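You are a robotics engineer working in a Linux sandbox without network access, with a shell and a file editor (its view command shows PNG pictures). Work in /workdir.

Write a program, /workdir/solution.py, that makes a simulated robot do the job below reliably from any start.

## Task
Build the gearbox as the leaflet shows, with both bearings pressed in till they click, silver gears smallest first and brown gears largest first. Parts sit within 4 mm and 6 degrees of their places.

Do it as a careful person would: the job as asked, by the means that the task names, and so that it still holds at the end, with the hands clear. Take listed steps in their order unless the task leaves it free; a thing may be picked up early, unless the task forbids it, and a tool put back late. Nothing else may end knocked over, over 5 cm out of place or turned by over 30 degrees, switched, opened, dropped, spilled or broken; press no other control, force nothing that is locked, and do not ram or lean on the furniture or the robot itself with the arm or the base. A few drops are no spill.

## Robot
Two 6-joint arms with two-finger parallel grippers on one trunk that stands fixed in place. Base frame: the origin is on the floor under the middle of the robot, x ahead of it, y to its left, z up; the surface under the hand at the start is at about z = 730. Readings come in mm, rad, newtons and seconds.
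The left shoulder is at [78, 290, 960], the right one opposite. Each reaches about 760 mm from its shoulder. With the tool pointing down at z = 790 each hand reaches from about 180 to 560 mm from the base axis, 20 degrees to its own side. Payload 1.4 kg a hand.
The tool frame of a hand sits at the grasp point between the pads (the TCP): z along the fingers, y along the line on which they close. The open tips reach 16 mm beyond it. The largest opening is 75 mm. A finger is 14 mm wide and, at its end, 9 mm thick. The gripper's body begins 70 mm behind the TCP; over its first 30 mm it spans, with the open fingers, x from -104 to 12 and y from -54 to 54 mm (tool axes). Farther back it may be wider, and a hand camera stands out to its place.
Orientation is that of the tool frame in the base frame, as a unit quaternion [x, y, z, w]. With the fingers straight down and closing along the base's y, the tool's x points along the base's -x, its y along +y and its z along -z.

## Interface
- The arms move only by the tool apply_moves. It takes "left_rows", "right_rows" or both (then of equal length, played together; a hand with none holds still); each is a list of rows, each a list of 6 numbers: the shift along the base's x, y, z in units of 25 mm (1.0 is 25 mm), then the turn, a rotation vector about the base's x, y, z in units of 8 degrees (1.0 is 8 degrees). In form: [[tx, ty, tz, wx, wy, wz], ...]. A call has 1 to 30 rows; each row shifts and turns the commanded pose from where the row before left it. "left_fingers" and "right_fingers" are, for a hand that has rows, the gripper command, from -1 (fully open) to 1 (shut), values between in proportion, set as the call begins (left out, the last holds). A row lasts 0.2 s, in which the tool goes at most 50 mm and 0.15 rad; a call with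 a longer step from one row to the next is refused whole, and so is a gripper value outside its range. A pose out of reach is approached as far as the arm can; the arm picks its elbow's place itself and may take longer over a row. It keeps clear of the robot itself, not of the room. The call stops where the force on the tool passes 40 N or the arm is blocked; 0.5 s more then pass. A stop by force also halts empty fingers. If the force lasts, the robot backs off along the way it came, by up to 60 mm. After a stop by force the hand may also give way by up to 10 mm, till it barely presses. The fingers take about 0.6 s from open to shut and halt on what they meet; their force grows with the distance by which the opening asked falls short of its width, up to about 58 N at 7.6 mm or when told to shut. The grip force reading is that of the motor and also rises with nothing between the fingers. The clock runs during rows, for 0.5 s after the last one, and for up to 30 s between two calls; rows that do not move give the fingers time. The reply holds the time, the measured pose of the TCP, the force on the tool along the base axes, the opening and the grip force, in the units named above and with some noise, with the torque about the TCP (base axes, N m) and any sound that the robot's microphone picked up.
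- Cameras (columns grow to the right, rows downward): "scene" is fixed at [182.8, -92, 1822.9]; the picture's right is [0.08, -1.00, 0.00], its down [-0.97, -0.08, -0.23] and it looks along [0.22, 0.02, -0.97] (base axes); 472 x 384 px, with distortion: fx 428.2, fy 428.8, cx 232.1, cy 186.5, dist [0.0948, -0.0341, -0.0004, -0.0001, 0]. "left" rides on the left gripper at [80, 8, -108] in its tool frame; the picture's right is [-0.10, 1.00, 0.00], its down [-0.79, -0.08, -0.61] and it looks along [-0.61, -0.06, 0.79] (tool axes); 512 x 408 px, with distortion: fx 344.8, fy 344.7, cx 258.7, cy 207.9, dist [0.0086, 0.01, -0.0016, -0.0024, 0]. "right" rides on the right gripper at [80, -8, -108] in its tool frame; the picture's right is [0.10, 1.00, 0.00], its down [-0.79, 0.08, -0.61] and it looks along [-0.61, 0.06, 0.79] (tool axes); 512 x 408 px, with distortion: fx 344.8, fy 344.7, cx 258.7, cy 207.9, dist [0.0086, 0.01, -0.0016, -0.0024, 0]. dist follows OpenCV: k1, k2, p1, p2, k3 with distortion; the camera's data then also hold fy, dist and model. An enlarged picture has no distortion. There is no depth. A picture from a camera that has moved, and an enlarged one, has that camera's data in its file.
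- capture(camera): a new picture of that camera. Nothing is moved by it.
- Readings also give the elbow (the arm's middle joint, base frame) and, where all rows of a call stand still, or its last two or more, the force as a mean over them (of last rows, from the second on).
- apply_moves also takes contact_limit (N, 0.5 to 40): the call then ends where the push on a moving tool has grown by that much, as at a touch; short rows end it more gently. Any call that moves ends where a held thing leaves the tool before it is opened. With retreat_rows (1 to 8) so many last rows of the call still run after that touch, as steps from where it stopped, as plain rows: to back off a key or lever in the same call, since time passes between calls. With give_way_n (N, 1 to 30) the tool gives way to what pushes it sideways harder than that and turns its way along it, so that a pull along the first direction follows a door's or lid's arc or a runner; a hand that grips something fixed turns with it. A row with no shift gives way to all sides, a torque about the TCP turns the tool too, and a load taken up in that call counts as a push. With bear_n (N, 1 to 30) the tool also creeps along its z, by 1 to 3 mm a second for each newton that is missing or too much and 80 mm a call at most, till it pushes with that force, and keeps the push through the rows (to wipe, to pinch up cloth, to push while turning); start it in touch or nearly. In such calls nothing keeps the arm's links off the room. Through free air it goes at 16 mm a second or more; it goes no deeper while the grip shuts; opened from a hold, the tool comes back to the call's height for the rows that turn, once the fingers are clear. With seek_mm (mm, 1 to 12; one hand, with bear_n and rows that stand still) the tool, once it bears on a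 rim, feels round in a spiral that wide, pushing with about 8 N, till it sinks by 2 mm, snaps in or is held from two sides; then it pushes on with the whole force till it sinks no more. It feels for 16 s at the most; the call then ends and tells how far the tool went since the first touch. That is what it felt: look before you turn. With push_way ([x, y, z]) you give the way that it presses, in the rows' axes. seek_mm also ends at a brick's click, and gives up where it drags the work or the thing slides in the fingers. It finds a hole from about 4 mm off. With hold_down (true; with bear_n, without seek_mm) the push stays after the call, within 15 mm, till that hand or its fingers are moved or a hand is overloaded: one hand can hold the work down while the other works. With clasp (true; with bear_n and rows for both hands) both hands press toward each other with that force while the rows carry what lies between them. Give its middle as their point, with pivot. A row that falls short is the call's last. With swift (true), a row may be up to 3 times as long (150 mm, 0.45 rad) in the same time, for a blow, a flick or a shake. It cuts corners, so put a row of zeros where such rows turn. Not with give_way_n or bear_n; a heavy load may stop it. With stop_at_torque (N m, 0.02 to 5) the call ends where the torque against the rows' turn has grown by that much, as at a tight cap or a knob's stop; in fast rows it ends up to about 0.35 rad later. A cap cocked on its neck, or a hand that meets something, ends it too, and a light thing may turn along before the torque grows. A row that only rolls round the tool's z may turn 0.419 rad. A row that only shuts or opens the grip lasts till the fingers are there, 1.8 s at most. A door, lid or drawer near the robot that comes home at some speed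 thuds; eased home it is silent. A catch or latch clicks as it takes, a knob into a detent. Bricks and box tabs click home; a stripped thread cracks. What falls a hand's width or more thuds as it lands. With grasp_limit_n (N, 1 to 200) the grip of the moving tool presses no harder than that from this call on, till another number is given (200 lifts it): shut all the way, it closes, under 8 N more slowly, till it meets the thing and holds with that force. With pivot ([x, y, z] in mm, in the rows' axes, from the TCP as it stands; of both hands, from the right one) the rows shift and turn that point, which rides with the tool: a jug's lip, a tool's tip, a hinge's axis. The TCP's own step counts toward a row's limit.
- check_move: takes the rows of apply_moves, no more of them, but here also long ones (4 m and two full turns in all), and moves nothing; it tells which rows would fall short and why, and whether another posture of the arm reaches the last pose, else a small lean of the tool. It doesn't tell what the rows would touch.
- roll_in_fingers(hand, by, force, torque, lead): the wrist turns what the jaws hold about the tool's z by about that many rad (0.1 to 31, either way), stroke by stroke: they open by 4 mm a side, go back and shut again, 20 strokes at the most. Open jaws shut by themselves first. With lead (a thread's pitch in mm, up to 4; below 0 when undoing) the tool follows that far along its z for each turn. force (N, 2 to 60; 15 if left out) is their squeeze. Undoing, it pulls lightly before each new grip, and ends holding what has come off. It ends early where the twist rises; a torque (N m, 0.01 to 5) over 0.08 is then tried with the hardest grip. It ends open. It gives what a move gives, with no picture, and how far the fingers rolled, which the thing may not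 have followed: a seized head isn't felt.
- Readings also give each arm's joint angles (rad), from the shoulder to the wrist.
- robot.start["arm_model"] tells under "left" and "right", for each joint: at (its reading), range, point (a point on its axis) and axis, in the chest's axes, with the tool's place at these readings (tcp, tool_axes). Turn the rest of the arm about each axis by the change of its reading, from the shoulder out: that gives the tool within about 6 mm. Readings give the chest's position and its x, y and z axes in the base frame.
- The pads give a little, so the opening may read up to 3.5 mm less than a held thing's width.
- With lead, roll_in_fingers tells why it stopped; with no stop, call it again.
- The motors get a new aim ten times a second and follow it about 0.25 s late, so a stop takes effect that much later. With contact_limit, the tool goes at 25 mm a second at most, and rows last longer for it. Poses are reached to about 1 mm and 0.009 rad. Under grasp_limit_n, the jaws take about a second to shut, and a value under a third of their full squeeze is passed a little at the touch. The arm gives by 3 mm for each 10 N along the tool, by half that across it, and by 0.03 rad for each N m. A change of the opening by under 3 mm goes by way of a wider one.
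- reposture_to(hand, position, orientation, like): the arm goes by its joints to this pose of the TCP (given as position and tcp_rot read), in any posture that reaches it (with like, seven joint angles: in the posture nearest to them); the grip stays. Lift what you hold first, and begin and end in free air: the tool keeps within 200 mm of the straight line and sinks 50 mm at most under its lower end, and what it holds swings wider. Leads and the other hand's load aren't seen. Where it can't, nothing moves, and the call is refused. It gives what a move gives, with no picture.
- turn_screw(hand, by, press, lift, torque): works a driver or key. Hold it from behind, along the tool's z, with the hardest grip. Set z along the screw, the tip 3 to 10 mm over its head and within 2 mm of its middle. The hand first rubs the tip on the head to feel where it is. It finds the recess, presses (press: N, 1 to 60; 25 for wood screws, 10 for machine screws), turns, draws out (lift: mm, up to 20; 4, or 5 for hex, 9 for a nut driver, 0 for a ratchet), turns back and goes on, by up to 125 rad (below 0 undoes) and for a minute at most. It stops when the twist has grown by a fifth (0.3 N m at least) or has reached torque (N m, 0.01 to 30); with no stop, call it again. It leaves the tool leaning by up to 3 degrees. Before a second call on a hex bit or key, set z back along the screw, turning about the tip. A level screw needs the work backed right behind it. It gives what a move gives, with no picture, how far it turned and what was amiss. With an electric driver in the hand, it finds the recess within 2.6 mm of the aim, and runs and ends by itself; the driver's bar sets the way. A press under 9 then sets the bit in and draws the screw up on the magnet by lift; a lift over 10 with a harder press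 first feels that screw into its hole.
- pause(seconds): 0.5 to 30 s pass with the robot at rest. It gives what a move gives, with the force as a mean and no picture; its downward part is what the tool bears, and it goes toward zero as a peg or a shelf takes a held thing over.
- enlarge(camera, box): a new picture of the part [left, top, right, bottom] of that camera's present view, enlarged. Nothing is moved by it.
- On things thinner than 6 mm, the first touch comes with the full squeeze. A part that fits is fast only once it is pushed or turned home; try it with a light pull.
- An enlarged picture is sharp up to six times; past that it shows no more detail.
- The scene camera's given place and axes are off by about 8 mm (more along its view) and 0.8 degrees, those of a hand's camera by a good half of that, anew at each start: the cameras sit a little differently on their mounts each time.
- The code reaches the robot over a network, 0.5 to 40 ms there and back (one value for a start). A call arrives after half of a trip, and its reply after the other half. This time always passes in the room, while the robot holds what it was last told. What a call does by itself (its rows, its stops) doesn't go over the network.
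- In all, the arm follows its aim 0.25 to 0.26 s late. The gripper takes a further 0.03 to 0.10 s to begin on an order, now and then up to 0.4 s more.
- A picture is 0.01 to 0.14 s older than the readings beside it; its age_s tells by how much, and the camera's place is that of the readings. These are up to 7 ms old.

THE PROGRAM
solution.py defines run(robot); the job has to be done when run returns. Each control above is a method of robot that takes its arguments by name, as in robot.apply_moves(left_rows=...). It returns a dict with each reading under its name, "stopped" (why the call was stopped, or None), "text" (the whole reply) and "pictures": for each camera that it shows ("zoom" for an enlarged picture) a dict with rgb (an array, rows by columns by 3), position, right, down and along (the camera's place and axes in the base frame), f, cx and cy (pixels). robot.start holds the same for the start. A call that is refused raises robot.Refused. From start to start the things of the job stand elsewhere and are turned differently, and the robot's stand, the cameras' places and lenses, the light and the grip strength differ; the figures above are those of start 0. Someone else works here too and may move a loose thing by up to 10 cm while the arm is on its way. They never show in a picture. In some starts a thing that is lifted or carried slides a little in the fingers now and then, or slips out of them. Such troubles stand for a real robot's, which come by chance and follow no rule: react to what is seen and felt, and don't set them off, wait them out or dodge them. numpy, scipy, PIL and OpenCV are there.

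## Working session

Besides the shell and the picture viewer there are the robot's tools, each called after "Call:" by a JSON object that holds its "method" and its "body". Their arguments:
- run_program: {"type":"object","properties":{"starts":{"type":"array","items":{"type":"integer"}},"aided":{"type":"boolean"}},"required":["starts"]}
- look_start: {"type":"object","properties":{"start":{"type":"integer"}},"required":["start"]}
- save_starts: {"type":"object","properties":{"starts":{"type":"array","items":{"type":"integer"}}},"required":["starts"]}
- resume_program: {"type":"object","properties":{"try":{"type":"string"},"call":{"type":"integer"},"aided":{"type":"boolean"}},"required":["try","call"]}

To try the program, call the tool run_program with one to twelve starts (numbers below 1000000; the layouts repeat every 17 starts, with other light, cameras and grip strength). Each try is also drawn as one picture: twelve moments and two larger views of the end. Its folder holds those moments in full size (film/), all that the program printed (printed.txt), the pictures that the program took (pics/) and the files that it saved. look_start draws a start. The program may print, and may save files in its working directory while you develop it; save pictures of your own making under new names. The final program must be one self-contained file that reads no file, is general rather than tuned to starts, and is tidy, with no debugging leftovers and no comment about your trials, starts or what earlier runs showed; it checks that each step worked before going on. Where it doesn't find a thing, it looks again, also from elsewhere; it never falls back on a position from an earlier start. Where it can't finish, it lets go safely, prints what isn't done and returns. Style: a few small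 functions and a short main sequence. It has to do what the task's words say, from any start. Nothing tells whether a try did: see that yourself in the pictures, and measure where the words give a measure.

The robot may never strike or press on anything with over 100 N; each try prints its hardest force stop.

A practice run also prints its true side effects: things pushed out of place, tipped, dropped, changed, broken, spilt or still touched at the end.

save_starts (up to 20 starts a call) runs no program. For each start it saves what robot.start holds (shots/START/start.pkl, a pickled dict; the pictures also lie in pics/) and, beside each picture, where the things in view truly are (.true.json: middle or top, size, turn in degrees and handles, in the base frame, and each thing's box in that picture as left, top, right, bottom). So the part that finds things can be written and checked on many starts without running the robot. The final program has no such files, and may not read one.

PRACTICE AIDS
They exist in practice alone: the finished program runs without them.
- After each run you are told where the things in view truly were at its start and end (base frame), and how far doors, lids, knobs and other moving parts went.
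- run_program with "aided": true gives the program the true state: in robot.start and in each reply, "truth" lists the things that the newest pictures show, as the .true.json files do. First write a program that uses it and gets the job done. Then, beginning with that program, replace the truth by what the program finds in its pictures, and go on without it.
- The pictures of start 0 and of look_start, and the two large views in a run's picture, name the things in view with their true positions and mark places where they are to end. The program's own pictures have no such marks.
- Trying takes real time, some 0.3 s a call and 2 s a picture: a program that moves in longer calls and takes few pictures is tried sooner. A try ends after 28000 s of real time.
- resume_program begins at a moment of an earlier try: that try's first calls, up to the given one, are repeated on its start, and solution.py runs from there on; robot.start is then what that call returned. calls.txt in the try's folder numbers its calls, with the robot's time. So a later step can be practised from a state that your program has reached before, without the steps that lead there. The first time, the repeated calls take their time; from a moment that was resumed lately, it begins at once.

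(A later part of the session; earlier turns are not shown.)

```bash
cd /workdir; ls; ls dev src; wc -l src/*; cat src/a_head.py src/b_models.py
```

```text
dev
pics
runs
shots
solution.py
src
start0
dev:
G.pkl
K.pkl
P.pkl
P2.pkl
R260.pkl
V.pkl
__pycache__
all.py
ba.py
base.py
best9.pkl
c1.py
c10.py
c11.py
c12.py
c2.py
c3.py
c4.py
c5.py
c6.py
c7.py
c8.py
c9.py
ed.py
edge.py
g1.py
g2.py
g3.py
g4.py
g5.py
geo.py
hmodel.py
hmodel2.py
kin.py
lg.sh
lib.py
lv.py
m0.png
m1.png
m2.png
mk.py
mont.py
ov.sh
t.png
t1.png
t1.py
t2.png
t2.py
t3.py
t4.py
t5.py
t6.py
t7.py
t8.py
tile.py
truths.py
v1.py
v2.py
v3.py
v3r.py
v3v.py
v4.py
v5.py
v6.py
x_log.py
x_probe.py
x_stair.py
x_steer.py
x_survey.py

src:
a_head.py
b_models.py
c_vision.py
d_arm.py
e_bench.py
f_plan.py
g_skills.py
   86 src/a_head.py
  319 src/b_models.py
  202 src/c_vision.py
  231 src/d_arm.py
  159 src/e_bench.py
  128 src/f_plan.py
  280 src/g_skills.py
 1405 total
"""Builds the gearbox: bearings, shafts, gears and bridge, in the leaflet's order.

Everything is found by fitting edge models to pictures of the hand cameras. The housing
serves as the gauge that tells how a hand truly stands. Lengths are in mm, angles in
degrees, poses are 4 x 4 matrices in the base frame.
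"""
import cv2
import numpy as np
from numpy.linalg import inv, norm
from scipy.spatial.transform import Rotation

TABLE = 730.0
SAFE = TABLE + 112          # whatever travels stays above this
HOPELESS = 100.0            # in planning, a cost of a few points is a liking; this much is a bar
UP = np.array([0.0, 0, 1])
RANDOM = np.random.default_rng(0)


class Setback(Exception):
    """A step did not work; it is tried again from a fresh look."""


class GiveUp(Exception):
    """The job can't be finished."""


class Lost(Setback):
    def __init__(self, part):
        super().__init__(f"the {part.name} is not where it should be")


# ---------------------------------------------------------------- poses

def pose(position=(0, 0, 0), rotation=(0, 0, 0)):
    """Pose(s) from position(s) and rotation vector(s)."""
    position, rotation = np.broadcast_arrays(np.asarray(position, float), np.radians(rotation))
    result = np.tile(np.eye(4), position.shape[:-1] + (1, 1))
    matrices = Rotation.from_rotvec(rotation.reshape(-1, 3)).as_matrix()
    result[..., :3, :3] = matrices.reshape(result[..., :3, :3].shape)
    result[..., :3, 3] = position
    return result


def turn(axis, angle):
    return pose(rotation=np.multiply.outer(angle, np.eye(3)["xyz".index(axis)]))


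DOWN = turn("y", 180)       # the tool with its fingers straight down


def rotation_of(poses):
    matrices = poses[..., :3, :3]
    return Rotation.from_matrix(matrices.reshape(-1, 3, 3)).as_rotvec(degrees=True).reshape(matrices.shape[:-1])


def angle_between(poses, other):
    return norm(rotation_of(poses @ inv(other)), axis=-1)


def carry(poses, points):
    """The points, given in the frame of the pose(s), in the outer frame."""
    moved = np.atleast_2d(points) @ np.swapaxes(poses[..., :3, :3], -1, -2) + poses[..., None, :3, 3]
    return moved if np.ndim(points) > 1 else moved[..., 0, :]


def nudged(poses, about, shift, rotation):
    """The pose(s) turned about a point and shifted, in the outer frame."""
    return pose(about + shift, rotation) @ pose(-about) @ poses


def heading(vector):
    return np.degrees(np.arctan2(vector[..., 1], vector[..., 0]))


def tilt_of(placed):
    return np.degrees(np.arccos(np.clip(placed[..., 2, 2], -1, 1)))


def dot(vectors, others):
    return (vectors * others).sum(-1)


def unit(vectors):
    return vectors / (norm(vectors, axis=-1, keepdims=True) + 1e-12)


# ---------------------------------------------------------------- shapes
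# An edge is a row of a point and the edge's direction there. A thing's edges come in two
# groups, and a picture has to show both for the thing to count as seen.

def circle(radius, z, count, x=0.0, y=0.0):
    angle = np.arange(count) * 2 * np.pi / count
    cos, sin = np.cos(angle), np.sin(angle)
    return np.c_[x + radius * cos, y + radius * sin, 0 * cos + z, -sin, cos, 0 * cos]


def line(start, end, count):
    start, span = np.array(start, float), np.subtract(end, start)
    return np.c_[start + np.outer((np.arange(count) + 0.5) / count, span), np.tile(unit(span), (count, 1))]


def carry_edges(poses, edges):
    points = carry(poses, edges[:, :3])
    return np.concatenate([points, carry(poses, edges[:, :3] + edges[:, 3:]) - points], -1).reshape(-1, 6)


class Thing:
    """Something that can be seen. Its frame has the origin under its middle and z up."""
    round = True            # it may stand at any turn about its z
    colour = None           # "brown", "silver" or "red", judged at self.patches
    good = 0.55             # the least score that counts as seen
    shown = 0.75            # the share of it that a picture should hold
    curved = 1.0            # how much straight edges count against a spot being its middle
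    grip_height, leeway = 4.5, 2.5  # where the fingertips come to lie on it, and how exactly
    depth = 0.0             # how far they reach on past that place
    doubt = 2.5             # the tilt that a picture can't be sure of
    proud = 0.0             # how far above its seat it rests when it is only set down
    steepest = 0.4          # the least cosine between its z and the line to the eye at which to search for it

    def __init__(self, name, radius, height, seat=(0, 0, 0)):
        self.name, self.radius, self.height, self.seat = name, radius, height, pose(seat)
        self.middle = np.array([0, 0, height / 2])
        self.size, self.width = radius, 2 * radius
        self.guides = np.zeros((1, 3))
        self.pose, self.score, self.last_place = None, 0.0, None
        self.placed = self.fitted = False       # let go at its seat; seen to sit there
        self.tried = []         # tool poses at which it could not be taken
        self.detour = 14.0      # the cost of setting it down to take it anew

    @property
    def place(self):
        return carry(self.pose, self.middle)

    def lumps(self):
        return [carry(self.pose, lump) for lump in self.body()]

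    def clearance(self):
        """How far its lowest point is above the table."""
        return np.vstack(self.lumps())[:, 2].min() - TABLE

    def turned_like(self, placed, other):
        """The pose, turned about its own z to match the other pose as far as the shape allows."""
        angle = heading((inv(placed) @ other)[:3, 0])
        return placed @ turn("z", angle if self.round else 180 * round(angle / 180))

    def holds(self, height=None):
        """For each turn and each way of holding it, the tool's pose with the fingertips at that height."""
        slants, offsets = np.array(self.ways(), float).T
        tips = np.c_[np.clip(slants / 5, -4, 3), 0 * slants, 0 * slants + 16 - self.depth]
        places = np.c_[offsets, 0 * slants, 0 * slants + (height or self.grip_height)]
        return self.turns()[:, None] @ pose(places) @ turn("y", -slants) @ DOWN @ pose(-tips)

    def turns(self):
        return turn("z", np.arange(0, 360, 10))

    def ways(self):
        """The slant between its z and the fingers, and how far past its middle the fingertips lie."""
        return [(slant, 0) for slant in range(-30, 51, 5)] + [(50, -0.35 * self.radius)]

    def measure(self, holds):
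        """The slant and the offset of these holds."""
        slants = np.degrees(np.arctan2(-holds[..., 2, 0], -holds[..., 2, 2]))
        return slants, norm(carry(holds, (0, 0, 16 - self.depth))[..., :2], axis=-1)

    def rise(self, placed):
        """How far the fingertips must rise from their hold to be clear of it."""
        top = carry(placed, np.vstack(self.body()))[:, 2].max()
        return top - carry(placed, (0, 0, self.grip_height))[2] + 8

    def hold_cost(self, holds):
        """How ill it would go into its seat from these holds."""
        slants, offsets = self.measure(holds)
        return (slants / 14) ** 2 + (offsets / self.size * 6) ** 2

    def steadied(self, seen, like):
        """The seen pose with the other pose's z, if the two differ by less than a picture can tell."""
        axis = np.degrees(np.cross(seen[:3, 2], like[:3, 2]))
        close = seen[:3, 2] @ like[:3, 2] > np.cos(np.radians(self.doubt))
        return nudged(seen, carry(seen, (0, 0, self.height)), 0, axis) if close else seen

    def lays(self):
        """The ways in which it can be set down on the origin."""
        return [np.eye(4)]

    def visible(self, group, cosine):
        """Which edges of a group show, for each cosine between its z and the line to the eye."""
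        return np.outer(cosine > self.steepest - 0.3, np.ones(len(self.outline[group])))

    def facing(self, poses, eye):
        return poses

    def rests(self, grain):
        """Batches of random ways in which it may rest on spots whose edges run along these headings."""
        tilt = RANDOM.uniform(0, 35, len(grain)) * (RANDOM.random(len(grain)) < 0.5)
        lift = pose(np.outer(self.radius * np.sin(np.radians(tilt)), (0, 0, 1)))
        before, after = turn("z", RANDOM.uniform(0, 360, (2, len(grain))))
        return [lift @ before @ turn("x", tilt) @ after]

    def resting(self, poses):
        """How likely it is that it rests at these poses."""
        sine = norm(poses[:, :2, 2], axis=1)
        lowest = poses[:, 2, 3] + self.height * np.minimum(poses[:, 2, 2], 0) - self.radius * sine - TABLE
        return 1 / (1 + ((lowest - 3) / 28) ** 4 + (self.odd_tilt(poses) / 45) ** 4)

    def odd_tilt(self, poses):
        return tilt_of(poses)

    def body(self):
        """Convex lumps of points that enclose it."""
        return [np.vstack([circle(self.radius, z, 16)[:, :3] for z in (0, self.height)])]


class Bearing(Thing):
    colour, good, doubt = "red", 0.65, 6.5

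    def __init__(self, name, radius, height, seat):
        super().__init__(name, radius, height, seat)
        self.outline = [np.vstack([circle(share * radius, height, 40) for share in shares])
                        for shares in ((0.98, 0.577), (0.845, 0.436))]
        self.patches = circle(0.71 * radius, height, 24)[:, :3]
        self.grip_height, self.leeway = 0.48 * height, 0.17 * height
        self.proud = 30 - seat[2] - 2.5
        self.entry = 30 - seat[2] + 5


class Gear(Thing):
    def __init__(self, name, teeth, seat):
        pitch = 0.8 * teeth
        super().__init__(name, pitch - 0.6, 13.0, seat)
        self.colour = "brown" if "brown" in name else "silver"
        bore = 11.0 if self.colour == "brown" else 8.85
        root, tip, face = pitch - 2.3, pitch + 0.75, 11.5
        tooth = np.vstack([line((root, 1.75 * side, face), (tip, 0.66 * side, face), 4)[1:3] for side in (1, -1)]
                          + [circle(tip, face, 1), circle(root, face, 2 * teeth)[1:2]])
        self.outline = [carry_edges(turn("z", np.arange(teeth) * 360 / teeth), tooth),
                        np.vstack([circle(bore + 2.85, 12.7, 36), circle(bore + 0.7, 12.9, 36), circle(bore, 11.2, 40)])]
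        self.patches = circle((bore + 1 + root) / 2, 12, 24)[:, :3]
        self.entry = 97 - seat[2]


class Shaft(Thing):
    good, curved, steepest = 0.48, 0.0, -1
    grip_height, depth, leeway, entry, doubt = 42.0, 4.5, 3.0, 24.0, 0.0

    def __init__(self, name, journal, spline, seat):
        super().__init__(name, spline, 78.0, seat)
        self.colour = "brown" if "brown" in name else "shiny"
        collar = spline + 3.1
        self.profile = np.array([(0, journal - 1.2), (1.2, journal), (20.7, journal), (20.71, collar), (23.4, collar),
                                 (23.41, spline), (61, spline), (63.4, spline - 1.85), (63.41, 5.6), (74.5, 5.6), (78, 2.95)])
        self.size = 22.0
        self.patches = line((0, 0, 25), (0, 0, 70), 24)[:, :3]
        rings = [circle(radius, z, int(3 * radius)) for z, radius in np.delete(self.profile, (0, 6), 0)]
        flanks = [line((0, side * radius, low), (0, side * radius, high), count) for side in (1, -1)
                  for radius, low, high, count in ((journal, 2, 20, 10), (spline, 24, 61, 20), (5.6, 64, 74, 8))]
        self.outline = [np.vstack(rings), np.vstack(flanks)]
        eyes = carry(turn("y", np.arange(0, 181, 5)), (0, 0, 250)) + self.middle
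        self.sights = [np.array([self.unhidden(edges[:, :3], eye) for eye in eyes]) for edges in self.outline]

    def unhidden(self, points, eye):
        ray = points[:, None] + unit(eye - points)[:, None] * np.r_[0.5, 1:12, 12:60:2][:, None]
        return ~(norm(ray[..., :2], axis=-1) < np.interp(ray[..., 2], *self.profile.T, 0, 0) - 0.4).any(1)

    def visible(self, group, cosine):
        shown = self.sights[group][np.round(np.degrees(np.arccos(cosine)) / 5).astype(int)]
        return shown * (abs(cosine) < 0.97)[:, None]

    def facing(self, poses, eye):
        return poses @ turn("z", heading(carry(inv(poses), eye)))

    def rests(self, grain):
        lying = pose((0, 0, 11)) @ turn("z", grain) @ turn("y", RANDOM.normal(90, 6, len(grain))) @ pose(-self.middle)
        return [turn("z", grain), lying]

    def ways(self):
        return [(slant, 0) for slant in np.r_[-120:-70:10, 5:66:5, 70:130:10]]

    def hold_cost(self, holds):
        slants = self.measure(holds)[0]
        return np.where(abs(slants - 33) < 35, np.minimum(((slants - 20) / 8) ** 2, abs(slants) / 12 + 1), HOPELESS)

    def lays(self):
        return [np.eye(4), pose((-39, 0, self.radius + 2.5)) @ turn("y", 94)]

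    def odd_tilt(self, poses):
        return np.minimum(3 * tilt_of(poses), 1.6 * abs(tilt_of(poses) - 90))

    def body(self):
        return [np.vstack([circle(radius, z, 12)[:, :3] for z, radius in self.profile[index:index + 2]])
                for index in (1, 3, 5)] + [np.vstack([circle(5.6, z, 12)[:, :3] for z in (63, 78)])]


class Bridge(Thing):
    round, colour, shown, curved = False, "silver", 0.6, 0.0
    grip_height, entry = 4.0, 19.0
    HOLES = ((-78, 4.6), (-21.6, 6.3), (21.6, 6.3), (78, 4.6))

    def __init__(self, name, seat):
        super().__init__(name, 9.0, 12.0, seat)
        self.size, self.guides = 55.0, np.array([(0, -60, 0), (0, 60, 0)])
        rings = [circle(radius, z, count, y=y) for y, bore in self.HOLES
                 for radius, z, count in ((13.95, 12, 32), (bore + 1.6, 12, 20), (bore, 10.1, 20))]
        sides = [line((x, start, 10.8), (x, end, 10.8), 10)
                 for x in (-8.6, 8.6) for start, end in ((-66, -34), (-9, 9), (34, 66))]
        edges = np.vstack(rings + sides)
        self.outline = [edges[edges[:, 1] < 0], edges[edges[:, 1] > 0]]
        self.patches = np.array([(0, y, 11) for y in (-60, -50, -40, -4, 4, 40, 50, 60)], float)

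    def turns(self):
        return turn("z", np.tile([90, 270], 3)) @ turn("x", np.repeat([0, 10, -10], 2))

    def ways(self):
        return [(slant, offset) for slant in range(-30, 46, 5) for offset in (0, 50, -50)]

    def rests(self, grain):
        return [turn("z", grain + 90)]

    def body(self):
        bar = np.array([(x, y, z) for x in (-9, 9) for y in (-78, 78) for z in (1, 11)], float)
        return [bar] + [np.vstack([circle(14, z, 12, y=y)[:, :3] for z in (0, 12)]) for y, _ in self.HOLES]


class Housing(Thing):
    round, good, shown = False, 0.5, 0.3
    BOSSES = [(side * x, y) for x, y in ((56.4, 0), (34.6, 84), (41.8, -84.1)) for side in (1, -1)]
    WALLS = ((58.16, 98.2, 0.672), (52.27, 91.62, 0.617))
    POCKETS = ((21.6, 18), (-21.6, 24))

    def __init__(self):
        super().__init__("housing", 75.0, 40.0)
        parts = []
        for side in (1, -1):
            parts += [line((74.3 * side, -112, 8), (74.3 * side, 112, 8), 30),
                      line((-72, 114.2 * side, 8), (72, 114.2 * side, 8), 20),
                      circle(7.3, 8, 14, 63, 103.2 * side), circle(7.3, 8, 14, -63, 103.2 * side),
                      circle(6.9, 77, 20, y=78 * side), circle(2.5, 85.5, 10, y=78 * side)]
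        for x, y in self.BOSSES:
            parts += [circle(7.2, 29.3, 14, x, y), circle(3.3, 29.3, 10, x, y)]
        for wall in (self.wall(*shape) for shape in self.WALLS):
            parts.append(wall[norm(wall[:, None, :2] - self.BOSSES, axis=2).min(1) > 10])
        self.edges = np.vstack(parts + [circle(radius, 29.1, 40, y=y) for y, radius in self.POCKETS])
        self.outline = [self.edges]

    def seen_from(self, eye):
        """Leaves out the edges that the wall hides from this eye, and adds the flanks of the posts."""
        eye, points = carry(inv(self.pose), eye), self.edges[:, :3]
        shares = (np.arange(13, 30, 4)[:, None] - points[:, 2]) / (eye[2] - points[:, 2])
        x, y, _ = np.moveaxis(points + shares[..., None] * (eye - points), -1, 0)
        hidden = (points[:, 2] < 20) & (abs(x / (58 - 0.0665 * y)) ** 3 + abs(y / 98) ** 3 < 1).any(0)
        flanks = []
        for foot in np.array([(0, -78, 0), (0, 78, 0)]):
            across = np.cross(unit(eye - foot - 60 * UP), UP)
            flanks += [line(foot + radius * unit(across) + low * UP, foot + radius * unit(across) + high * UP,
                            int(0.6 * (high - low) * norm(across) ** 4))
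                       for radius, low, high in ((7, 30, 76), (-7, 30, 76), (4, 77, 84), (-4, 77, 84))]
        self.outline = [np.vstack([self.edges[~hidden]] + flanks)]

    @staticmethod
    def wall(width, length, power):
        angle = np.linspace(0, 2 * np.pi, 2001)
        y = length * np.sign(np.sin(angle)) * abs(np.sin(angle)) ** power
        x = (width - 0.0665 * y) * np.sign(np.cos(angle)) * abs(np.cos(angle)) ** power
        way = np.r_[0, np.cumsum(np.hypot(np.diff(x), np.diff(y)))]
        even = np.linspace(0, way[-1], 481)
        points = np.c_[np.interp(even, way, x), np.interp(even, way, y), 0 * even + 29.1]
        return np.c_[points[1::3], unit(points[2::3] - points[:-1:3])]

    def rests(self, grain):
        return [pose(rotation=RANDOM.normal(0, (3, 3, 6), (len(grain), 3)))]

    def body(self):
        def prism(ring, top):
            return np.vstack([np.c_[ring[:, :2], 0 * ring[:, 0] + z] for z in (0, top)])
        plate = np.array([(75, 115), (-75, 115), (-75, -115), (75, -115)])
        wall = np.stack([self.wall(*shape)[::5] for shape in self.WALLS], 1)
        posts = ([(x, y, 7.2, 30) for x, y in self.BOSSES] + [(x, y, 7.3, 15) for x in (-63, 63) for y in (-103, 103)]
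                 + [(0, y, radius, 29.5) for y, radius in self.POCKETS] + [(0, -78, 7, 87), (0, 78, 7, 87)])
        return ([prism(plate, 9)] + [prism(np.vstack(piece), 30) for piece in zip(wall, np.roll(wall, 1, 0))]
                + [prism(circle(radius, 0, 12, x, y), top) for x, y, radius, top in posts])


class Fingers(Thing):
    """The outline of both fingers as their camera sees it, in the tool frame."""
    round, good, steepest = False, 0.7, -1
    CORNERS = np.array([(-34.9, 0, -24.6), (-7.3, 0.2, 16), (5.3, 0.1, 16.1), (6.2, 2.7, 16.2),
                        (6.3, 7.6, -11.9), (7.5, 18.8, -41)])

    def __init__(self, opening):
        super().__init__("fingers", 40.0, 0.0)
        corners = self.CORNERS + (0, opening / 2, 0)
        one = np.vstack([line(corners[i], corners[i + 1], count) for i, count in enumerate((20, 10, 6, 24, 20))])
        self.outline = [one, one * (1, -1, 1, 1, -1, 1)]


def leaflet_parts():
    """The parts in the order in which they go in, each with its place in the housing."""
    small, large = 21.6, -21.6
    return [Bearing("small bearing", 14, 8, (0, small, 26)), Bearing("large bearing", 20, 12, (0, large, 22)),
            Shaft("silver shaft", 5.7, 8.2, (0, small, 13)), Shaft("brown shaft", 8.1, 10.1, (0, large, 13)),
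            Gear("large brown gear", 34, (0, large, 37)), Gear("small silver gear", 20, (0, small, 37)),
            Gear("medium brown gear", 30, (0, large, 50)), Gear("medium silver gear", 24, (0, small, 50)),
            Gear("small brown gear", 25, (0, large, 63)), Gear("large silver gear", 29, (0, small, 63)),
            Bridge("bridge", (0, 0, 77))]
```

```bash
cd /workdir; cat src/c_vision.py src/d_arm.py
```

```text
# ---------------------------------------------------------------- seeing

def sample(image, u, v):
    return cv2.remap(image, u.astype(np.float32), v.astype(np.float32), cv2.INTER_LINEAR)


class View:
    """One enlarged picture, with the pose of its camera."""

    def __init__(self, picture, camera):
        self.rgb, self.f, self.camera = np.ascontiguousarray(picture["rgb"]), picture["f"], camera
        self.lens = np.array([[self.f, 0, picture["cx"], 0], [0, self.f, picture["cy"], 0], [0, 0, 1, 0]])
        image = cv2.GaussianBlur(np.sqrt(self.rgb.astype(np.float32) / 255 + 0.02), (0, 0), 1.0)
        self.slope = gx, gy = cv2.Sobel(image, -1, 1, 0, scale=1 / 8), cv2.Sobel(image, -1, 0, 1, scale=1 / 8)
        power = (gx * gx + gy * gy).mean(2) + 1e-12
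        soft = sum(cv2.GaussianBlur(slope, (0, 0), 3) ** 2 for slope in self.slope).mean(2)
        crisp = np.maximum(power - soft, 0)
        self.faint = float(np.clip(2 * np.sqrt(np.quantile(power, 0.4)), 0.003, 0.006))
        self.field = np.dstack([(gx * gx - gy * gy).mean(2), (2 * gx * gy).mean(2), power])
        self.field *= (crisp / (crisp + self.faint ** 2) / power)[..., None]
        self.hide([])

    @property
    def eye(self):
        return self.camera[:3, 3]

    def hide(self, lumps):
        """Leaves out what these convex lumps cover."""
        self.shown = np.ones(self.rgb.shape[:2], np.float32)
        for lump in lumps:
            hull = cv2.convexHull(self.pixels(lump).clip(-9999, 9999).astype(np.int32))
            cv2.fillConvexPoly(self.shown, hull, 0)
        self.shown = cv2.erode(self.shown, np.ones((7, 7)), borderValue=0)
        field = self.field * self.shown[..., None]
        self.levels = [np.dstack([cv2.GaussianBlur(field[..., :2], (0, 0), blur), self.shown])
                       for blur in (3.0, 1.5, 0.3)]

    def pixels(self, points):
        image = carry(self.lens @ inv(self.camera), points)
        return image[..., :2] / np.maximum(image[..., 2:], 1)

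    def on_plane(self, pixels, z):
        rays = np.c_[(pixels - self.lens[:2, 2]) / self.f, np.ones(len(pixels))] @ self.camera[:3, :3].T
        return self.eye + rays * ((z - self.eye[2]) / np.minimum(rays[:, 2], -0.05))[:, None]

    def trace(self, edges, poses):
        """Pixel places and pixel directions of the edges, for each pose."""
        matrix = (self.lens @ inv(self.camera) @ poses).astype(np.float32)
        edges = edges.astype(np.float32)
        point, way = matrix[..., :3] @ edges[:, :3].T + matrix[..., 3:], matrix[..., :3] @ edges[:, 3:].T
        u, v = point[:, 0] / point[:, 2], point[:, 1] / point[:, 2]
        return u, v, way[:, 0] - u * way[:, 2], way[:, 1] - v * way[:, 2]

    def cosines(self, thing, poses):
        return (unit(self.eye - carry(poses, thing.middle)) * poses[:, :3, 2]).sum(1).clip(-1, 1)

    def rate(self, thing, poses, level=2, most=400):
        """For each pose, how well the picture shows the thing's edges there, from 0 to 1."""
        poses = thing.facing(poses, self.eye)
        cosines, shares = self.cosines(thing, poses), []
        for group, edges in enumerate(thing.outline):
            chosen = RANDOM.permutation(len(edges))[:most // len(thing.outline)]
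            visible = thing.visible(group, cosines)[:, chosen]
            u, v, du, dv = self.trace(edges[chosen], poses)
            field = sample(self.levels[level], u, v) * visible[..., None]
            match = (field[..., 0] * (dv * dv - du * du) - field[..., 1] * 2 * du * dv) / (du * du + dv * dv + 1e-9)
            shares.append(match.sum(1) / np.maximum(field[..., 2].sum(1), thing.shown * visible.sum(1) + 1e-3))
        return np.prod(np.maximum(shares, 0.01), 0) ** (1 / len(shares)) if level else np.mean(shares, 0)

    def offsets(self, pixels, normals, reach):
        """How far along its normal the nearest clear edge lies from each pixel, and how sure that is."""
        steps = np.arange(-reach - 1, reach + 1.1, 0.5)
        u, v = (pixels[:, axis, None] + steps * normals[:, axis, None] for axis in (0, 1))
        gx, gy = (sample(slope, u, v) for slope in self.slope)
        nx, ny = normals[:, 0, None, None], normals[:, 1, None, None]
        across, along = norm(gx * nx + gy * ny, axis=2) / 1.73, norm(gy * nx - gx * ny, axis=2) / 1.73
        inner = across[:, 1:-1]
        peak = (inner > across[:, :-2]) & (inner >= across[:, 2:]) & (inner > 2 * along[:, 1:-1])
        merit = peak * inner / (inner + 0.01) * np.exp(-(steps[1:-1] / reach) ** 2)
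        row, best = np.arange(len(pixels)), merit.argmax(1) + 1
        before, top, after = across[row, best - 1], across[row, best], across[row, best + 1]
        offset = steps[best] + 0.25 * (before - after) / np.minimum(before - 2 * top + after, -1e-9)
        weight = (merit.max(1) > 0) * top ** 2 / (top ** 2 + self.faint ** 2) * sample(self.shown, u, v).min(1)
        return np.where(weight > 0, offset, 0), weight

    def snap(self, thing, placed, reaches=(3, 2, 2), stiffness=10.0):
        """Draws the thing's edges onto those of the picture; stiffness holds its turn back."""
        for reach in reaches:
            placed = thing.facing(placed, self.eye)
            cosine = self.cosines(thing, placed[None])
            edges = np.vstack([edges[thing.visible(group, cosine)[0] > 0] for group, edges in enumerate(thing.outline)])
            if len(edges) < 10:
                break
            u, v, du, dv = (values[0] for values in self.trace(edges, placed[None]))
            normals = unit(np.c_[-dv, du])
            offset, weight = self.offsets(np.c_[u, v], normals, reach)
            local = carry(inv(self.camera) @ placed, edges[:, :3])
            pull = np.c_[normals, -(normals * local[:, :2]).sum(1) / local[:, 2]] * self.f / local[:, 2:]
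            pull, about = pull @ self.camera[:3, :3].T, carry(placed, thing.middle)
            slope = np.c_[pull, np.cross(carry(placed, edges[:, :3]) - about, pull)]
            step = np.zeros(6)
            for _ in range(4):
                trust = weight / (1 + ((offset - slope @ step) / (0.3 * reach)) ** 2)
                step = np.linalg.solve(slope.T @ (slope * trust[:, None]) + np.diag([0.01] * 3 + [stiffness] * 3),
                                       slope.T @ (trust * offset))
            placed = nudged(placed, about, step[:3], np.degrees(step[3:]))
        return placed

    def scatter(self, thing, poses, pixels):
        """The poses, each jolted so that the thing's edges move by about so many pixels."""
        about = carry(poses, thing.middle)
        ray = about - self.eye
        step = pixels * norm(ray[0]) / self.f
        noise = RANDOM.normal(size=(len(poses), 7)) * step * RANDOM.random((len(poses), 1))
        return nudged(poses, about, noise[:, :3] + ray * noise[:, 6:] / thing.size * 0.7,
                      np.degrees(noise[:, 3:6] / thing.size) * (1.6, 1.6, 1))

    def climb(self, thing, poses, rounds, likely=None):
        """Lets each guess climb to a better score, and thins them out from round to round."""
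        for level, pixels, brood, keep in rounds:
            family = self.scatter(thing, np.repeat(poses, brood, 0), pixels)
            family[::brood] = poses
            scores = self.rate(thing, family, level, 120 + 60 * level) * (likely(family) if likely else 1)
            scores = scores.reshape(-1, brood)
            poses = family[np.arange(len(poses)) * brood + scores.argmax(1)][np.argsort(-scores.max(1))[:keep]]
        return poses

    def fit(self, thing, poses, likely=None):
        """The best pose near these guesses, with its score first."""
        poses = poses[np.argsort(-self.rate(thing, poses, 0, 100))[:30]]
        poses = self.climb(thing, poses, ((0, 4, 20, 20), (1, 3, 25, 12), (1, 2, 40, 8), (1, 1.5, 40, 4)), likely)
        poses = np.array([self.snap(thing, guess, (4, 3, 2, 2)) for guess in poses])
        scores = self.rate(thing, poses)
        return scores.max(), poses[scores.argmax()]

    def follow(self, thing, placed, slack):
        """The score and pose of the thing, which should be within about slack mm of the given pose."""
        count = int(min(300 + 20 * slack ** 2, 5000))
        spread = RANDOM.normal(size=(count, 6)) * RANDOM.random((count, 1)) ** 0.5
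        poses = nudged(placed, carry(placed, thing.middle), 0.7 * slack * spread[:, :3],
                       min(slack * 15 / thing.size, 4) * spread[:, 3:])
        guesses = [self.fit(thing, poses)[1], placed]
        guesses += [self.snap(thing, guess, (16, 12, 8, 5, 3, 2, 2)[2 * (slack < 8):]) for guess in guesses]
        scores = self.rate(thing, np.array(guesses), most=2000)
        return scores.max(), guesses[scores.argmax()]

    def colour_share(self, thing, poses):
        """For each pose, the share of the thing's face that has the thing's colour."""
        if thing.colour is None:
            return np.ones(len(poses))
        u, v = np.moveaxis(self.pixels(carry(poses, thing.patches)), -1, 0)
        red, green, blue = np.moveaxis(sample(self.rgb, u, v).astype(np.float32) + 1, -1, 0)
        brown = (blue < 0.42 * red) & (green < 0.68 * red) & (green > 1.3 * blue)
        is_red = (green < 0.62 * red) & (green < 1.35 * blue + 8)
        shown = sample(self.shown, u, v)
        right = {"brown": brown, "red": is_red, "silver": blue > 0.6 * red, "shiny": ~brown & ~is_red}[thing.colour]
        return (right * shown).sum(1) / (shown.sum(1) + 0.5)

    def believes(self, thing, score, placed):
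        """Whether the thing is there. Seen from the side, its face mirrors too much to tell its colour."""
        faint = thing.steepest < 0 and score > 0.6 or abs(self.cosines(thing, placed[None])[0]) < thing.steepest + 0.1
        return score > thing.good and (faint or self.colour_share(thing, placed[None])[0] > 0.5)

    def spots(self, thing, count):
        """Random spots where edges are dense, and the heading along which the edges run there."""
        field = cv2.GaussianBlur(self.field, (0, 0), 9)
        busy = (field[..., 2] - thing.curved * norm(field[..., :2], axis=2)) * self.shown
        weight = np.maximum(busy - 0.12, 0).ravel() ** 2 + 1e-9
        v, u = np.divmod(RANDOM.choice(busy.size, count, p=weight / weight.sum()), busy.shape[1])
        grain = np.arctan2(field[v, u, 1], field[v, u, 0]) / 2
        pixels, along = np.c_[u, v] + RANDOM.random((count, 2)), np.c_[-np.sin(grain), np.cos(grain)]
        return pixels, heading(self.on_plane(pixels + along, TABLE) - self.on_plane(pixels, TABLE))

    def search(self, thing, allowed=lambda points: True, count=8000):
        """Likely poses of the thing at rest anywhere in the picture, the best first, each with its score."""
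        def likely(poses):
            return thing.resting(poses) * (self.cosines(thing, poses) > thing.steepest)

        pixels, grain = self.spots(thing, count)
        found = []
        for rests in thing.rests(grain + RANDOM.normal(0, 4, count) + RANDOM.choice((0, 180), count)):
            middle = carry(rests, thing.middle)
            poses = pose(self.on_plane(pixels, TABLE + middle[:, 2] + RANDOM.normal(3, 5, count)) - middle) @ rests
            poses = poses[(self.colour_share(thing, poses) > 0.3) & (likely(poses) > 0) & allowed(poses[:, :3, 3])]
            if not len(poses):
                continue
            poses = apart(thing, poses[np.argsort(-self.rate(thing, poses, 0, 60))], 5)[:100]
            poses = self.climb(thing, poses, ((0, 5, 20, 50), (0, 4, 25, 30), (1, 3, 30, 20), (1, 3, 30, 12)), likely)
            for guess in apart(thing, poses, 20)[:2]:
                score, placed = self.fit(thing, self.scatter(thing, np.repeat(guess[None], 100, 0), 3), likely)
                lowest = carry(placed, np.vstack(thing.body()))[:, 2].min() - TABLE
                if -25 < lowest < 35 and self.believes(thing, score + 0.1, placed):
                    found.append((score, placed))
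        return sorted(found, key=lambda result: -result[0])


def apart(thing, poses, step):
    """The first of the poses in each square of this size."""
    squares = np.floor(carry(poses, thing.middle)[:, :2] / step) @ (1, 1e4)
    return poses[np.sort(np.unique(squares, return_index=True)[1])]


# ---------------------------------------------------------------- an arm

DETAIL = 4.5                # pixels to the mm, at the most
SLAB = (170, 893)           # x and z of the front edge of the trunk, on which the arms stand
BULK = np.array([(x, y, z, 0) for x in (-104, 12) for y in (-54, 54) for z in (-70, -100)]      # the hand, as balls
                + [(80, 0, -108, 0), (80, 0, -135, 0), (-44, 0, -110, 55), (-44, 0, -167, 50)], float)
TIPS = np.array([[0.0, 0, 12]])
MIDDLE = np.array([400, 0, TABLE])                      # of the work
DOUBTS = np.repeat([8, 3, 2, 1.5, 1], [3, 3, 1, 6, 3])  # how large each of the error_terms may be


def camera_pose(picture):
    result = pose(picture["position"])
    result[:3, :3] = Rotation.from_matrix(np.c_[picture["right"], picture["down"], picture["along"]]).as_matrix()
    return result


def hand_lumps(opening):
    """The fingers' thin ends, their flaring roots, the body and the camera, as lumps in the tool frame."""
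    end = [(x, y, z) for z, thick, xs in ((16, 3, (-7, 6)), (-12, 8, (-26, 7))) for x in xs for y in (0, thick)]
    root = end[4:] + [(x, y, -60) for x in (-60, 8) for y in (0, 28)]
    boxes = (((-108, 16), (-58, 58), (-66, -130)), ((64, 96), (-26, 26), (-102, -142)))
    return ([(np.array(lump) + (0, opening / 2, 0)) * (1, side, 1) for lump in (end, root) for side in (1, -1)]
            + [np.array([(x, y, z) for x in xs for y in ys for z in zs], float) for xs, ys, zs in boxes])


class Arm:
    """One arm with its camera. Its readings are corrected by what the pictures have shown."""

    def __init__(self, robot, name):
        self.robot, self.name, self.reply = robot, name, robot.start
        self.side = 1 if name == "left" else -1
        self.base = np.array([60.0, 300.0 * self.side, 960.0])
        picture = robot.start["pictures"][name]
        self.f, self.centre = picture["f"], np.array([picture["cx"], picture["cy"]])
        self.read_camera = camera_pose(picture)
        self.mount = self.read_mount = inv(self.read_tool()) @ self.read_camera
        self.errors, self.doubts, self.rest_error = np.zeros(len(DOUBTS)), np.diag(DOUBTS ** 2), np.zeros(6)
        self.gauged, self.clicked, self.bumps = False, False, 0
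        self.held, self.grip = None, None       # the part in the fingers, and its pose in the tool frame
        self.spoilt = False                     # whether this hold has had its chance

    def read_tool(self):
        rotation = Rotation.from_quat(self.reply[self.name + "_tcp_rot"]).as_rotvec(degrees=True)
        return pose(self.reply[self.name + "_position"], rotation)

    @property
    def opening(self):
        return self.reply[self.name + "_width"]

    @property
    def tool(self):
        read = self.read_camera @ inv(self.mount)
        return nudged(read, read[:3, 3], *np.split(self.error_terms(read) @ self.errors + self.rest_error, 2))

    def skeleton(self, tools):
        """The wrist's place, and the directions outward, to the left and along the link that carries it."""
        wrist = carry(tools, (-44, 0, -166.7))
        out = unit((wrist - self.base) * (1, 1, 0))
        left = np.cross(UP, out)
        return wrist, out, left, unit(np.cross(left, np.cross(tools[..., :3, 2], left)))

    def error_terms(self, tool):
        """How the tool is shifted and turned by errors in the arm's stand, its joints' zeros and its camera's mount."""
        wrist, out, left, link = self.skeleton(tool)
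        tcp, own = tool[:3, 3], tool[:3, :3].T
        axes = [(MIDDLE, UP), (self.base, UP), (self.base + 20 * out, left), (self.reply[self.name + "_elbow"], left),
                (wrist - 73.7 * link, left), (wrist, np.cross(left, link)), (wrist, own[2])] + [(tcp, axis) for axis in own]
        turns = [np.r_[np.radians(np.cross(axis, tcp - point)), axis] for point, axis in axes]
        return np.vstack([np.c_[np.vstack([np.eye(3), own]), np.zeros((6, 3))]] + turns).T

    def learn(self, true_tool):
        """A step of a Kalman filter for the errors. What they don't explain holds till the arm travels on."""
        read = self.read_camera @ inv(self.mount)
        terms, error = self.error_terms(read), np.r_[(true_tool - read)[:3, 3], rotation_of(true_tool @ inv(read))]
        gain = self.doubts @ terms.T @ inv(terms @ self.doubts @ terms.T + np.diag([4] * 3 + [0.3] * 3))
        self.errors = self.errors + gain @ (error - terms @ self.errors)
        self.doubts = self.doubts - gain @ terms @ self.doubts
        self.rest_error = error - terms @ self.errors

    def strain(self, tools):
        """How near the joints are to their ends, and the hand to the trunk: 0 is easy, above 1 is out of reach."""
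        tools = nudged(tools, MIDDLE, -self.errors[:3], -self.errors[6] * UP)
        wrist, out, left, link = self.skeleton(tools)
        x, z, ahead, arm = tools[..., :3, 0], tools[..., :3, 2], np.cross(left, link), wrist - 73.7 * link - self.base
        far, high = dot(arm, out) - 20, arm[..., 2]
        span = np.hypot(far, high)
        bend = np.arccos(np.clip((span ** 2 - 264 ** 2 - 252.2 ** 2) / (2 * 264 * 252.2), -1, 1))
        shoulder = np.arctan2(far, high) - np.arctan2(252.2 * np.sin(bend), 264 + 252.2 * np.cos(bend))
        nod = np.pi - np.arctan2(dot(z, out), -z[..., 2]) - shoulder - bend - 0.24
        roll = np.arctan2(dot(np.cross(ahead, x), z), dot(ahead, x))
        beyond = carry(tools, BULK[:, :3])[..., ::2] - SLAB
        gap = (norm(np.maximum(beyond, 0), axis=-1) + np.minimum(beyond.max(-1), 0) - BULK[:, 3]).min(-1)
        return np.max([(span - 470) / 44, (200 - span) / 60, (abs(nod) - 1.3) / 0.2, (abs(roll) - 1.5) / 0.48,
                       (shoulder - 1.6) / 0.4, (-0.5 - shoulder) / 0.5, (abs(dot(z, left)) - 0.5) / 0.45,
                       (38 - gap) / 30, 0 * span], axis=0)

    def send(self, rows, **options):
        rows = (np.array(rows, float) / ((25,) * 3 + (8,) * 3)).tolist()
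        self.note(self.robot.apply_moves(**{self.name + "_rows": rows}, **options))
        return self.reply["stopped"]

    def note(self, reply):
        self.reply = reply
        self.clicked |= "snap" in reply["text"] or "click" in reply["text"]
        self.read_camera = self.read_tool() @ self.read_mount

    def rest(self, seconds):
        self.note(self.robot.pause(seconds=seconds))

    def polar(self, tool):
        spoke = tool[:3, 3] - self.base
        wrist = Rotation.from_matrix((turn("z", -heading(spoke)) @ tool @ DOWN)[:3, :3]).as_euler("YXZ", degrees=True)
        return np.r_[heading(spoke), norm(spoke[:2]), spoke[2], wrist]

    def from_polar(self, values):
        angle, far, high, pitch, side, roll = np.transpose(values)
        spoke = pose(self.base) @ turn("z", angle) @ pose(np.stack([far, 0 * far, high], -1))
        return spoke @ turn("y", pitch) @ turn("x", side) @ turn("z", roll) @ DOWN

    def move(self, target, pace=1.0):
        """Goes to the pose on an arc round the arm's base. It swings while it is drawn in, and rises early."""
        start, end = self.polar(self.tool), self.polar(target)
        outward, upward = np.sign(end - start)[1:3]
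        haste = np.array([outward, -outward, upward] + [-outward] * 3)
        for count in range(1, 200):
            share = (1 - np.cos(np.linspace(0, np.pi, count + 1)))[:, None] / 2
            path = self.from_polar(start + (share + 0.9 * haste * share * (1 - share)) * (end - start))
            rows = np.c_[np.diff(path[:, :3, 3], axis=0), rotation_of(path[1:] @ inv(path[:-1]))]
            if norm(rows[:, :3], axis=1).max() < 42 * pace and norm(rows[:, 3:], axis=1).max() < 8.3:
                break
        for first in range(0, count, 30):
            if self.send(rows[first:first + 30]):
                self.bumps += 1
                raise (Setback if self.bumps < 4 else GiveUp)(f"the {self.name} arm was stopped on its way")

    def travel(self, target, pace=1.0):
        """A move through free air, after which the arm has come to rest."""
        stretched = max(self.strain(target), self.strain(self.tool)) > 0.6
        self.rest_error = np.zeros(6)
        for leeway in (12, 25):
            self.move(target, pace * (0.5 if stretched else 1))
            self.rest(2.0 if stretched else 0.5)
            if norm((target - self.tool)[:3, 3]) < leeway:
                return
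        raise Setback(f"the {self.name} arm did not get where it was sent")

    def nudge(self, goal, limit=14, exact=False):
        """A slow move, which ends at a touch. An exact one always arrives from the same side,
        so that the friction in the joints always holds the tool back alike."""
        loop = np.r_[4 * self.skeleton(goal)[2] + 8 * UP, 0, 0, 0] * exact
        step = np.r_[(goal - self.tool)[:3, 3], rotation_of(goal @ inv(self.tool))] + loop
        count = int(min(max(norm(step[:3]) / 4.5, norm(step[3:]) / 3) + 1, 26))
        self.send([step / count] * count + [0 * loop, 0 * loop, -loop / 2, -loop / 2] * exact, contact_limit=limit)
        if self.strain(self.tool) > 0.6:
            self.rest(1.5)

    def bear_down(self, force, **options):
        self.send(np.zeros((10, 6)), bear_n=force, push_way=[0, 0, -1], **options)

    def open(self, opening):
        if self.held:
            self.held.pose, self.held = self.tool @ self.grip, None
        self.send(np.zeros((3, 6)), **{self.name + "_fingers": max(1 - opening / 37.5, -1)})

    def shut(self, part):
        """Grips the part, which the pads centre and square."""
        grip = inv(self.tool) @ part.pose
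        pinch = carry(grip, (0, 0, part.grip_height))
        square = np.degrees(np.cross(grip[:3, 2], unit(grip[:3, 2] * (1, 0, 1))))
        self.held, self.grip, self.spoilt = part, nudged(grip, pinch, pinch * (0, -1, 0), square), False
        self.send(np.zeros((5, 6)), **{self.name + "_fingers": 1})

    def held_lumps(self, tool):
        return [carry(tool @ self.grip, lump) for lump in self.held.body()] if self.held else []

    def lumps(self):
        *fingers, body, _ = hand_lumps(self.opening)
        return [carry(self.tool, lump) for lump in fingers + [body[::2]]] + self.held_lumps(self.tool)

    def park(self):
        home = self.from_polar(np.array([45.0 * self.side, 200, 40, 0, 0, 0]))
        if norm((home - self.tool)[:3, 3]) > 40:
            self.move(home)

    def view_pose(self, point, distance, swing=0.0, liked_pitch=0.0):
        """A tool pose from which the camera has the point in the free half of its picture."""
        pitch, extra = (grid.ravel() for grid in np.meshgrid(np.arange(0, 50, 5.0), np.arange(0, 200, 10.0)))
        tools = turn("z", heading(point - self.base) + swing) @ turn("y", -pitch) @ DOWN
        sight = np.outer(distance + extra, unit(np.array([0, -0.3, 1]))) @ self.mount[:3, :3].T + self.mount[:3, 3]
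        tools[:, :3, 3] = point - np.einsum("nij,nj->ni", tools[:, :3, :3], sight)
        cost = abs(pitch - liked_pitch) + extra / 3 + 1000 * np.maximum(self.strain(tools) - 0.5, 0)
        cost += 1e4 * (tools[:, 2, 3] < SAFE + 16)
        return tools[cost.argmin()]

    def sees(self, part, placed):
        """Whether the part, at this pose, is in the camera's picture and not seen too much from the side."""
        local = inv(self.tool @ self.mount) @ placed
        sight = unit(carry(local, part.middle))
        return all(abs(sight[:2]) < (0.65 * sight[2], 0.52 * sight[2])) and -sight @ local[:3, 2] > part.steepest - 0.17

    def look(self, points=None, width=100):
        """A picture of at least that width, enlarged round the points or else round the upper middle."""
        middle = np.array([256.0, 0])
        if points is not None:
            local = carry(inv(self.tool @ self.mount), points)
            pixels = local[:, :2] / np.maximum(local[:, 2:], 20) * self.f + self.centre
            middle = (pixels.min(0) + pixels.max(0)) / 2
            width = min(max(*np.ptp(pixels, axis=0) * (1, 1.25), width, 512 * self.f / DETAIL / local[:, 2].mean()), 510)
        size = np.array([width, width / 1.25])
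        corner = np.clip(middle - size / 2, 0, (512, 408) - size)
        picture = self.robot.enlarge(camera=self.name, box=np.r_[corner, corner + size].round().tolist())
        picture = picture["pictures"]["zoom"]
        self.read_camera = camera_pose(picture)
        view = View(picture, self.tool @ self.mount)
        view.hide(self.lumps())
        return view

    def gauge_fingers(self):
        """Finds where the fingers truly are for the camera."""
        fingers = Fingers(self.opening)
        view = self.look(carry(self.tool, np.vstack(fingers.outline)[:, :3]))
        view.hide([])
        guesses = self.tool @ pose(RANDOM.normal(0, 4.5, (3000, 3)))
        guesses = guesses[np.argsort(-view.rate(fingers, guesses, 0))[:6]]
        fits = np.array([view.snap(fingers, guess, (8, 5, 3, 2, 2), 1e12) for guess in guesses])
        scores = view.rate(fingers, fits)
        if scores.max() > fingers.good:
            self.mount, self.gauged = inv(fits[scores.argmax()]) @ view.camera, True
```

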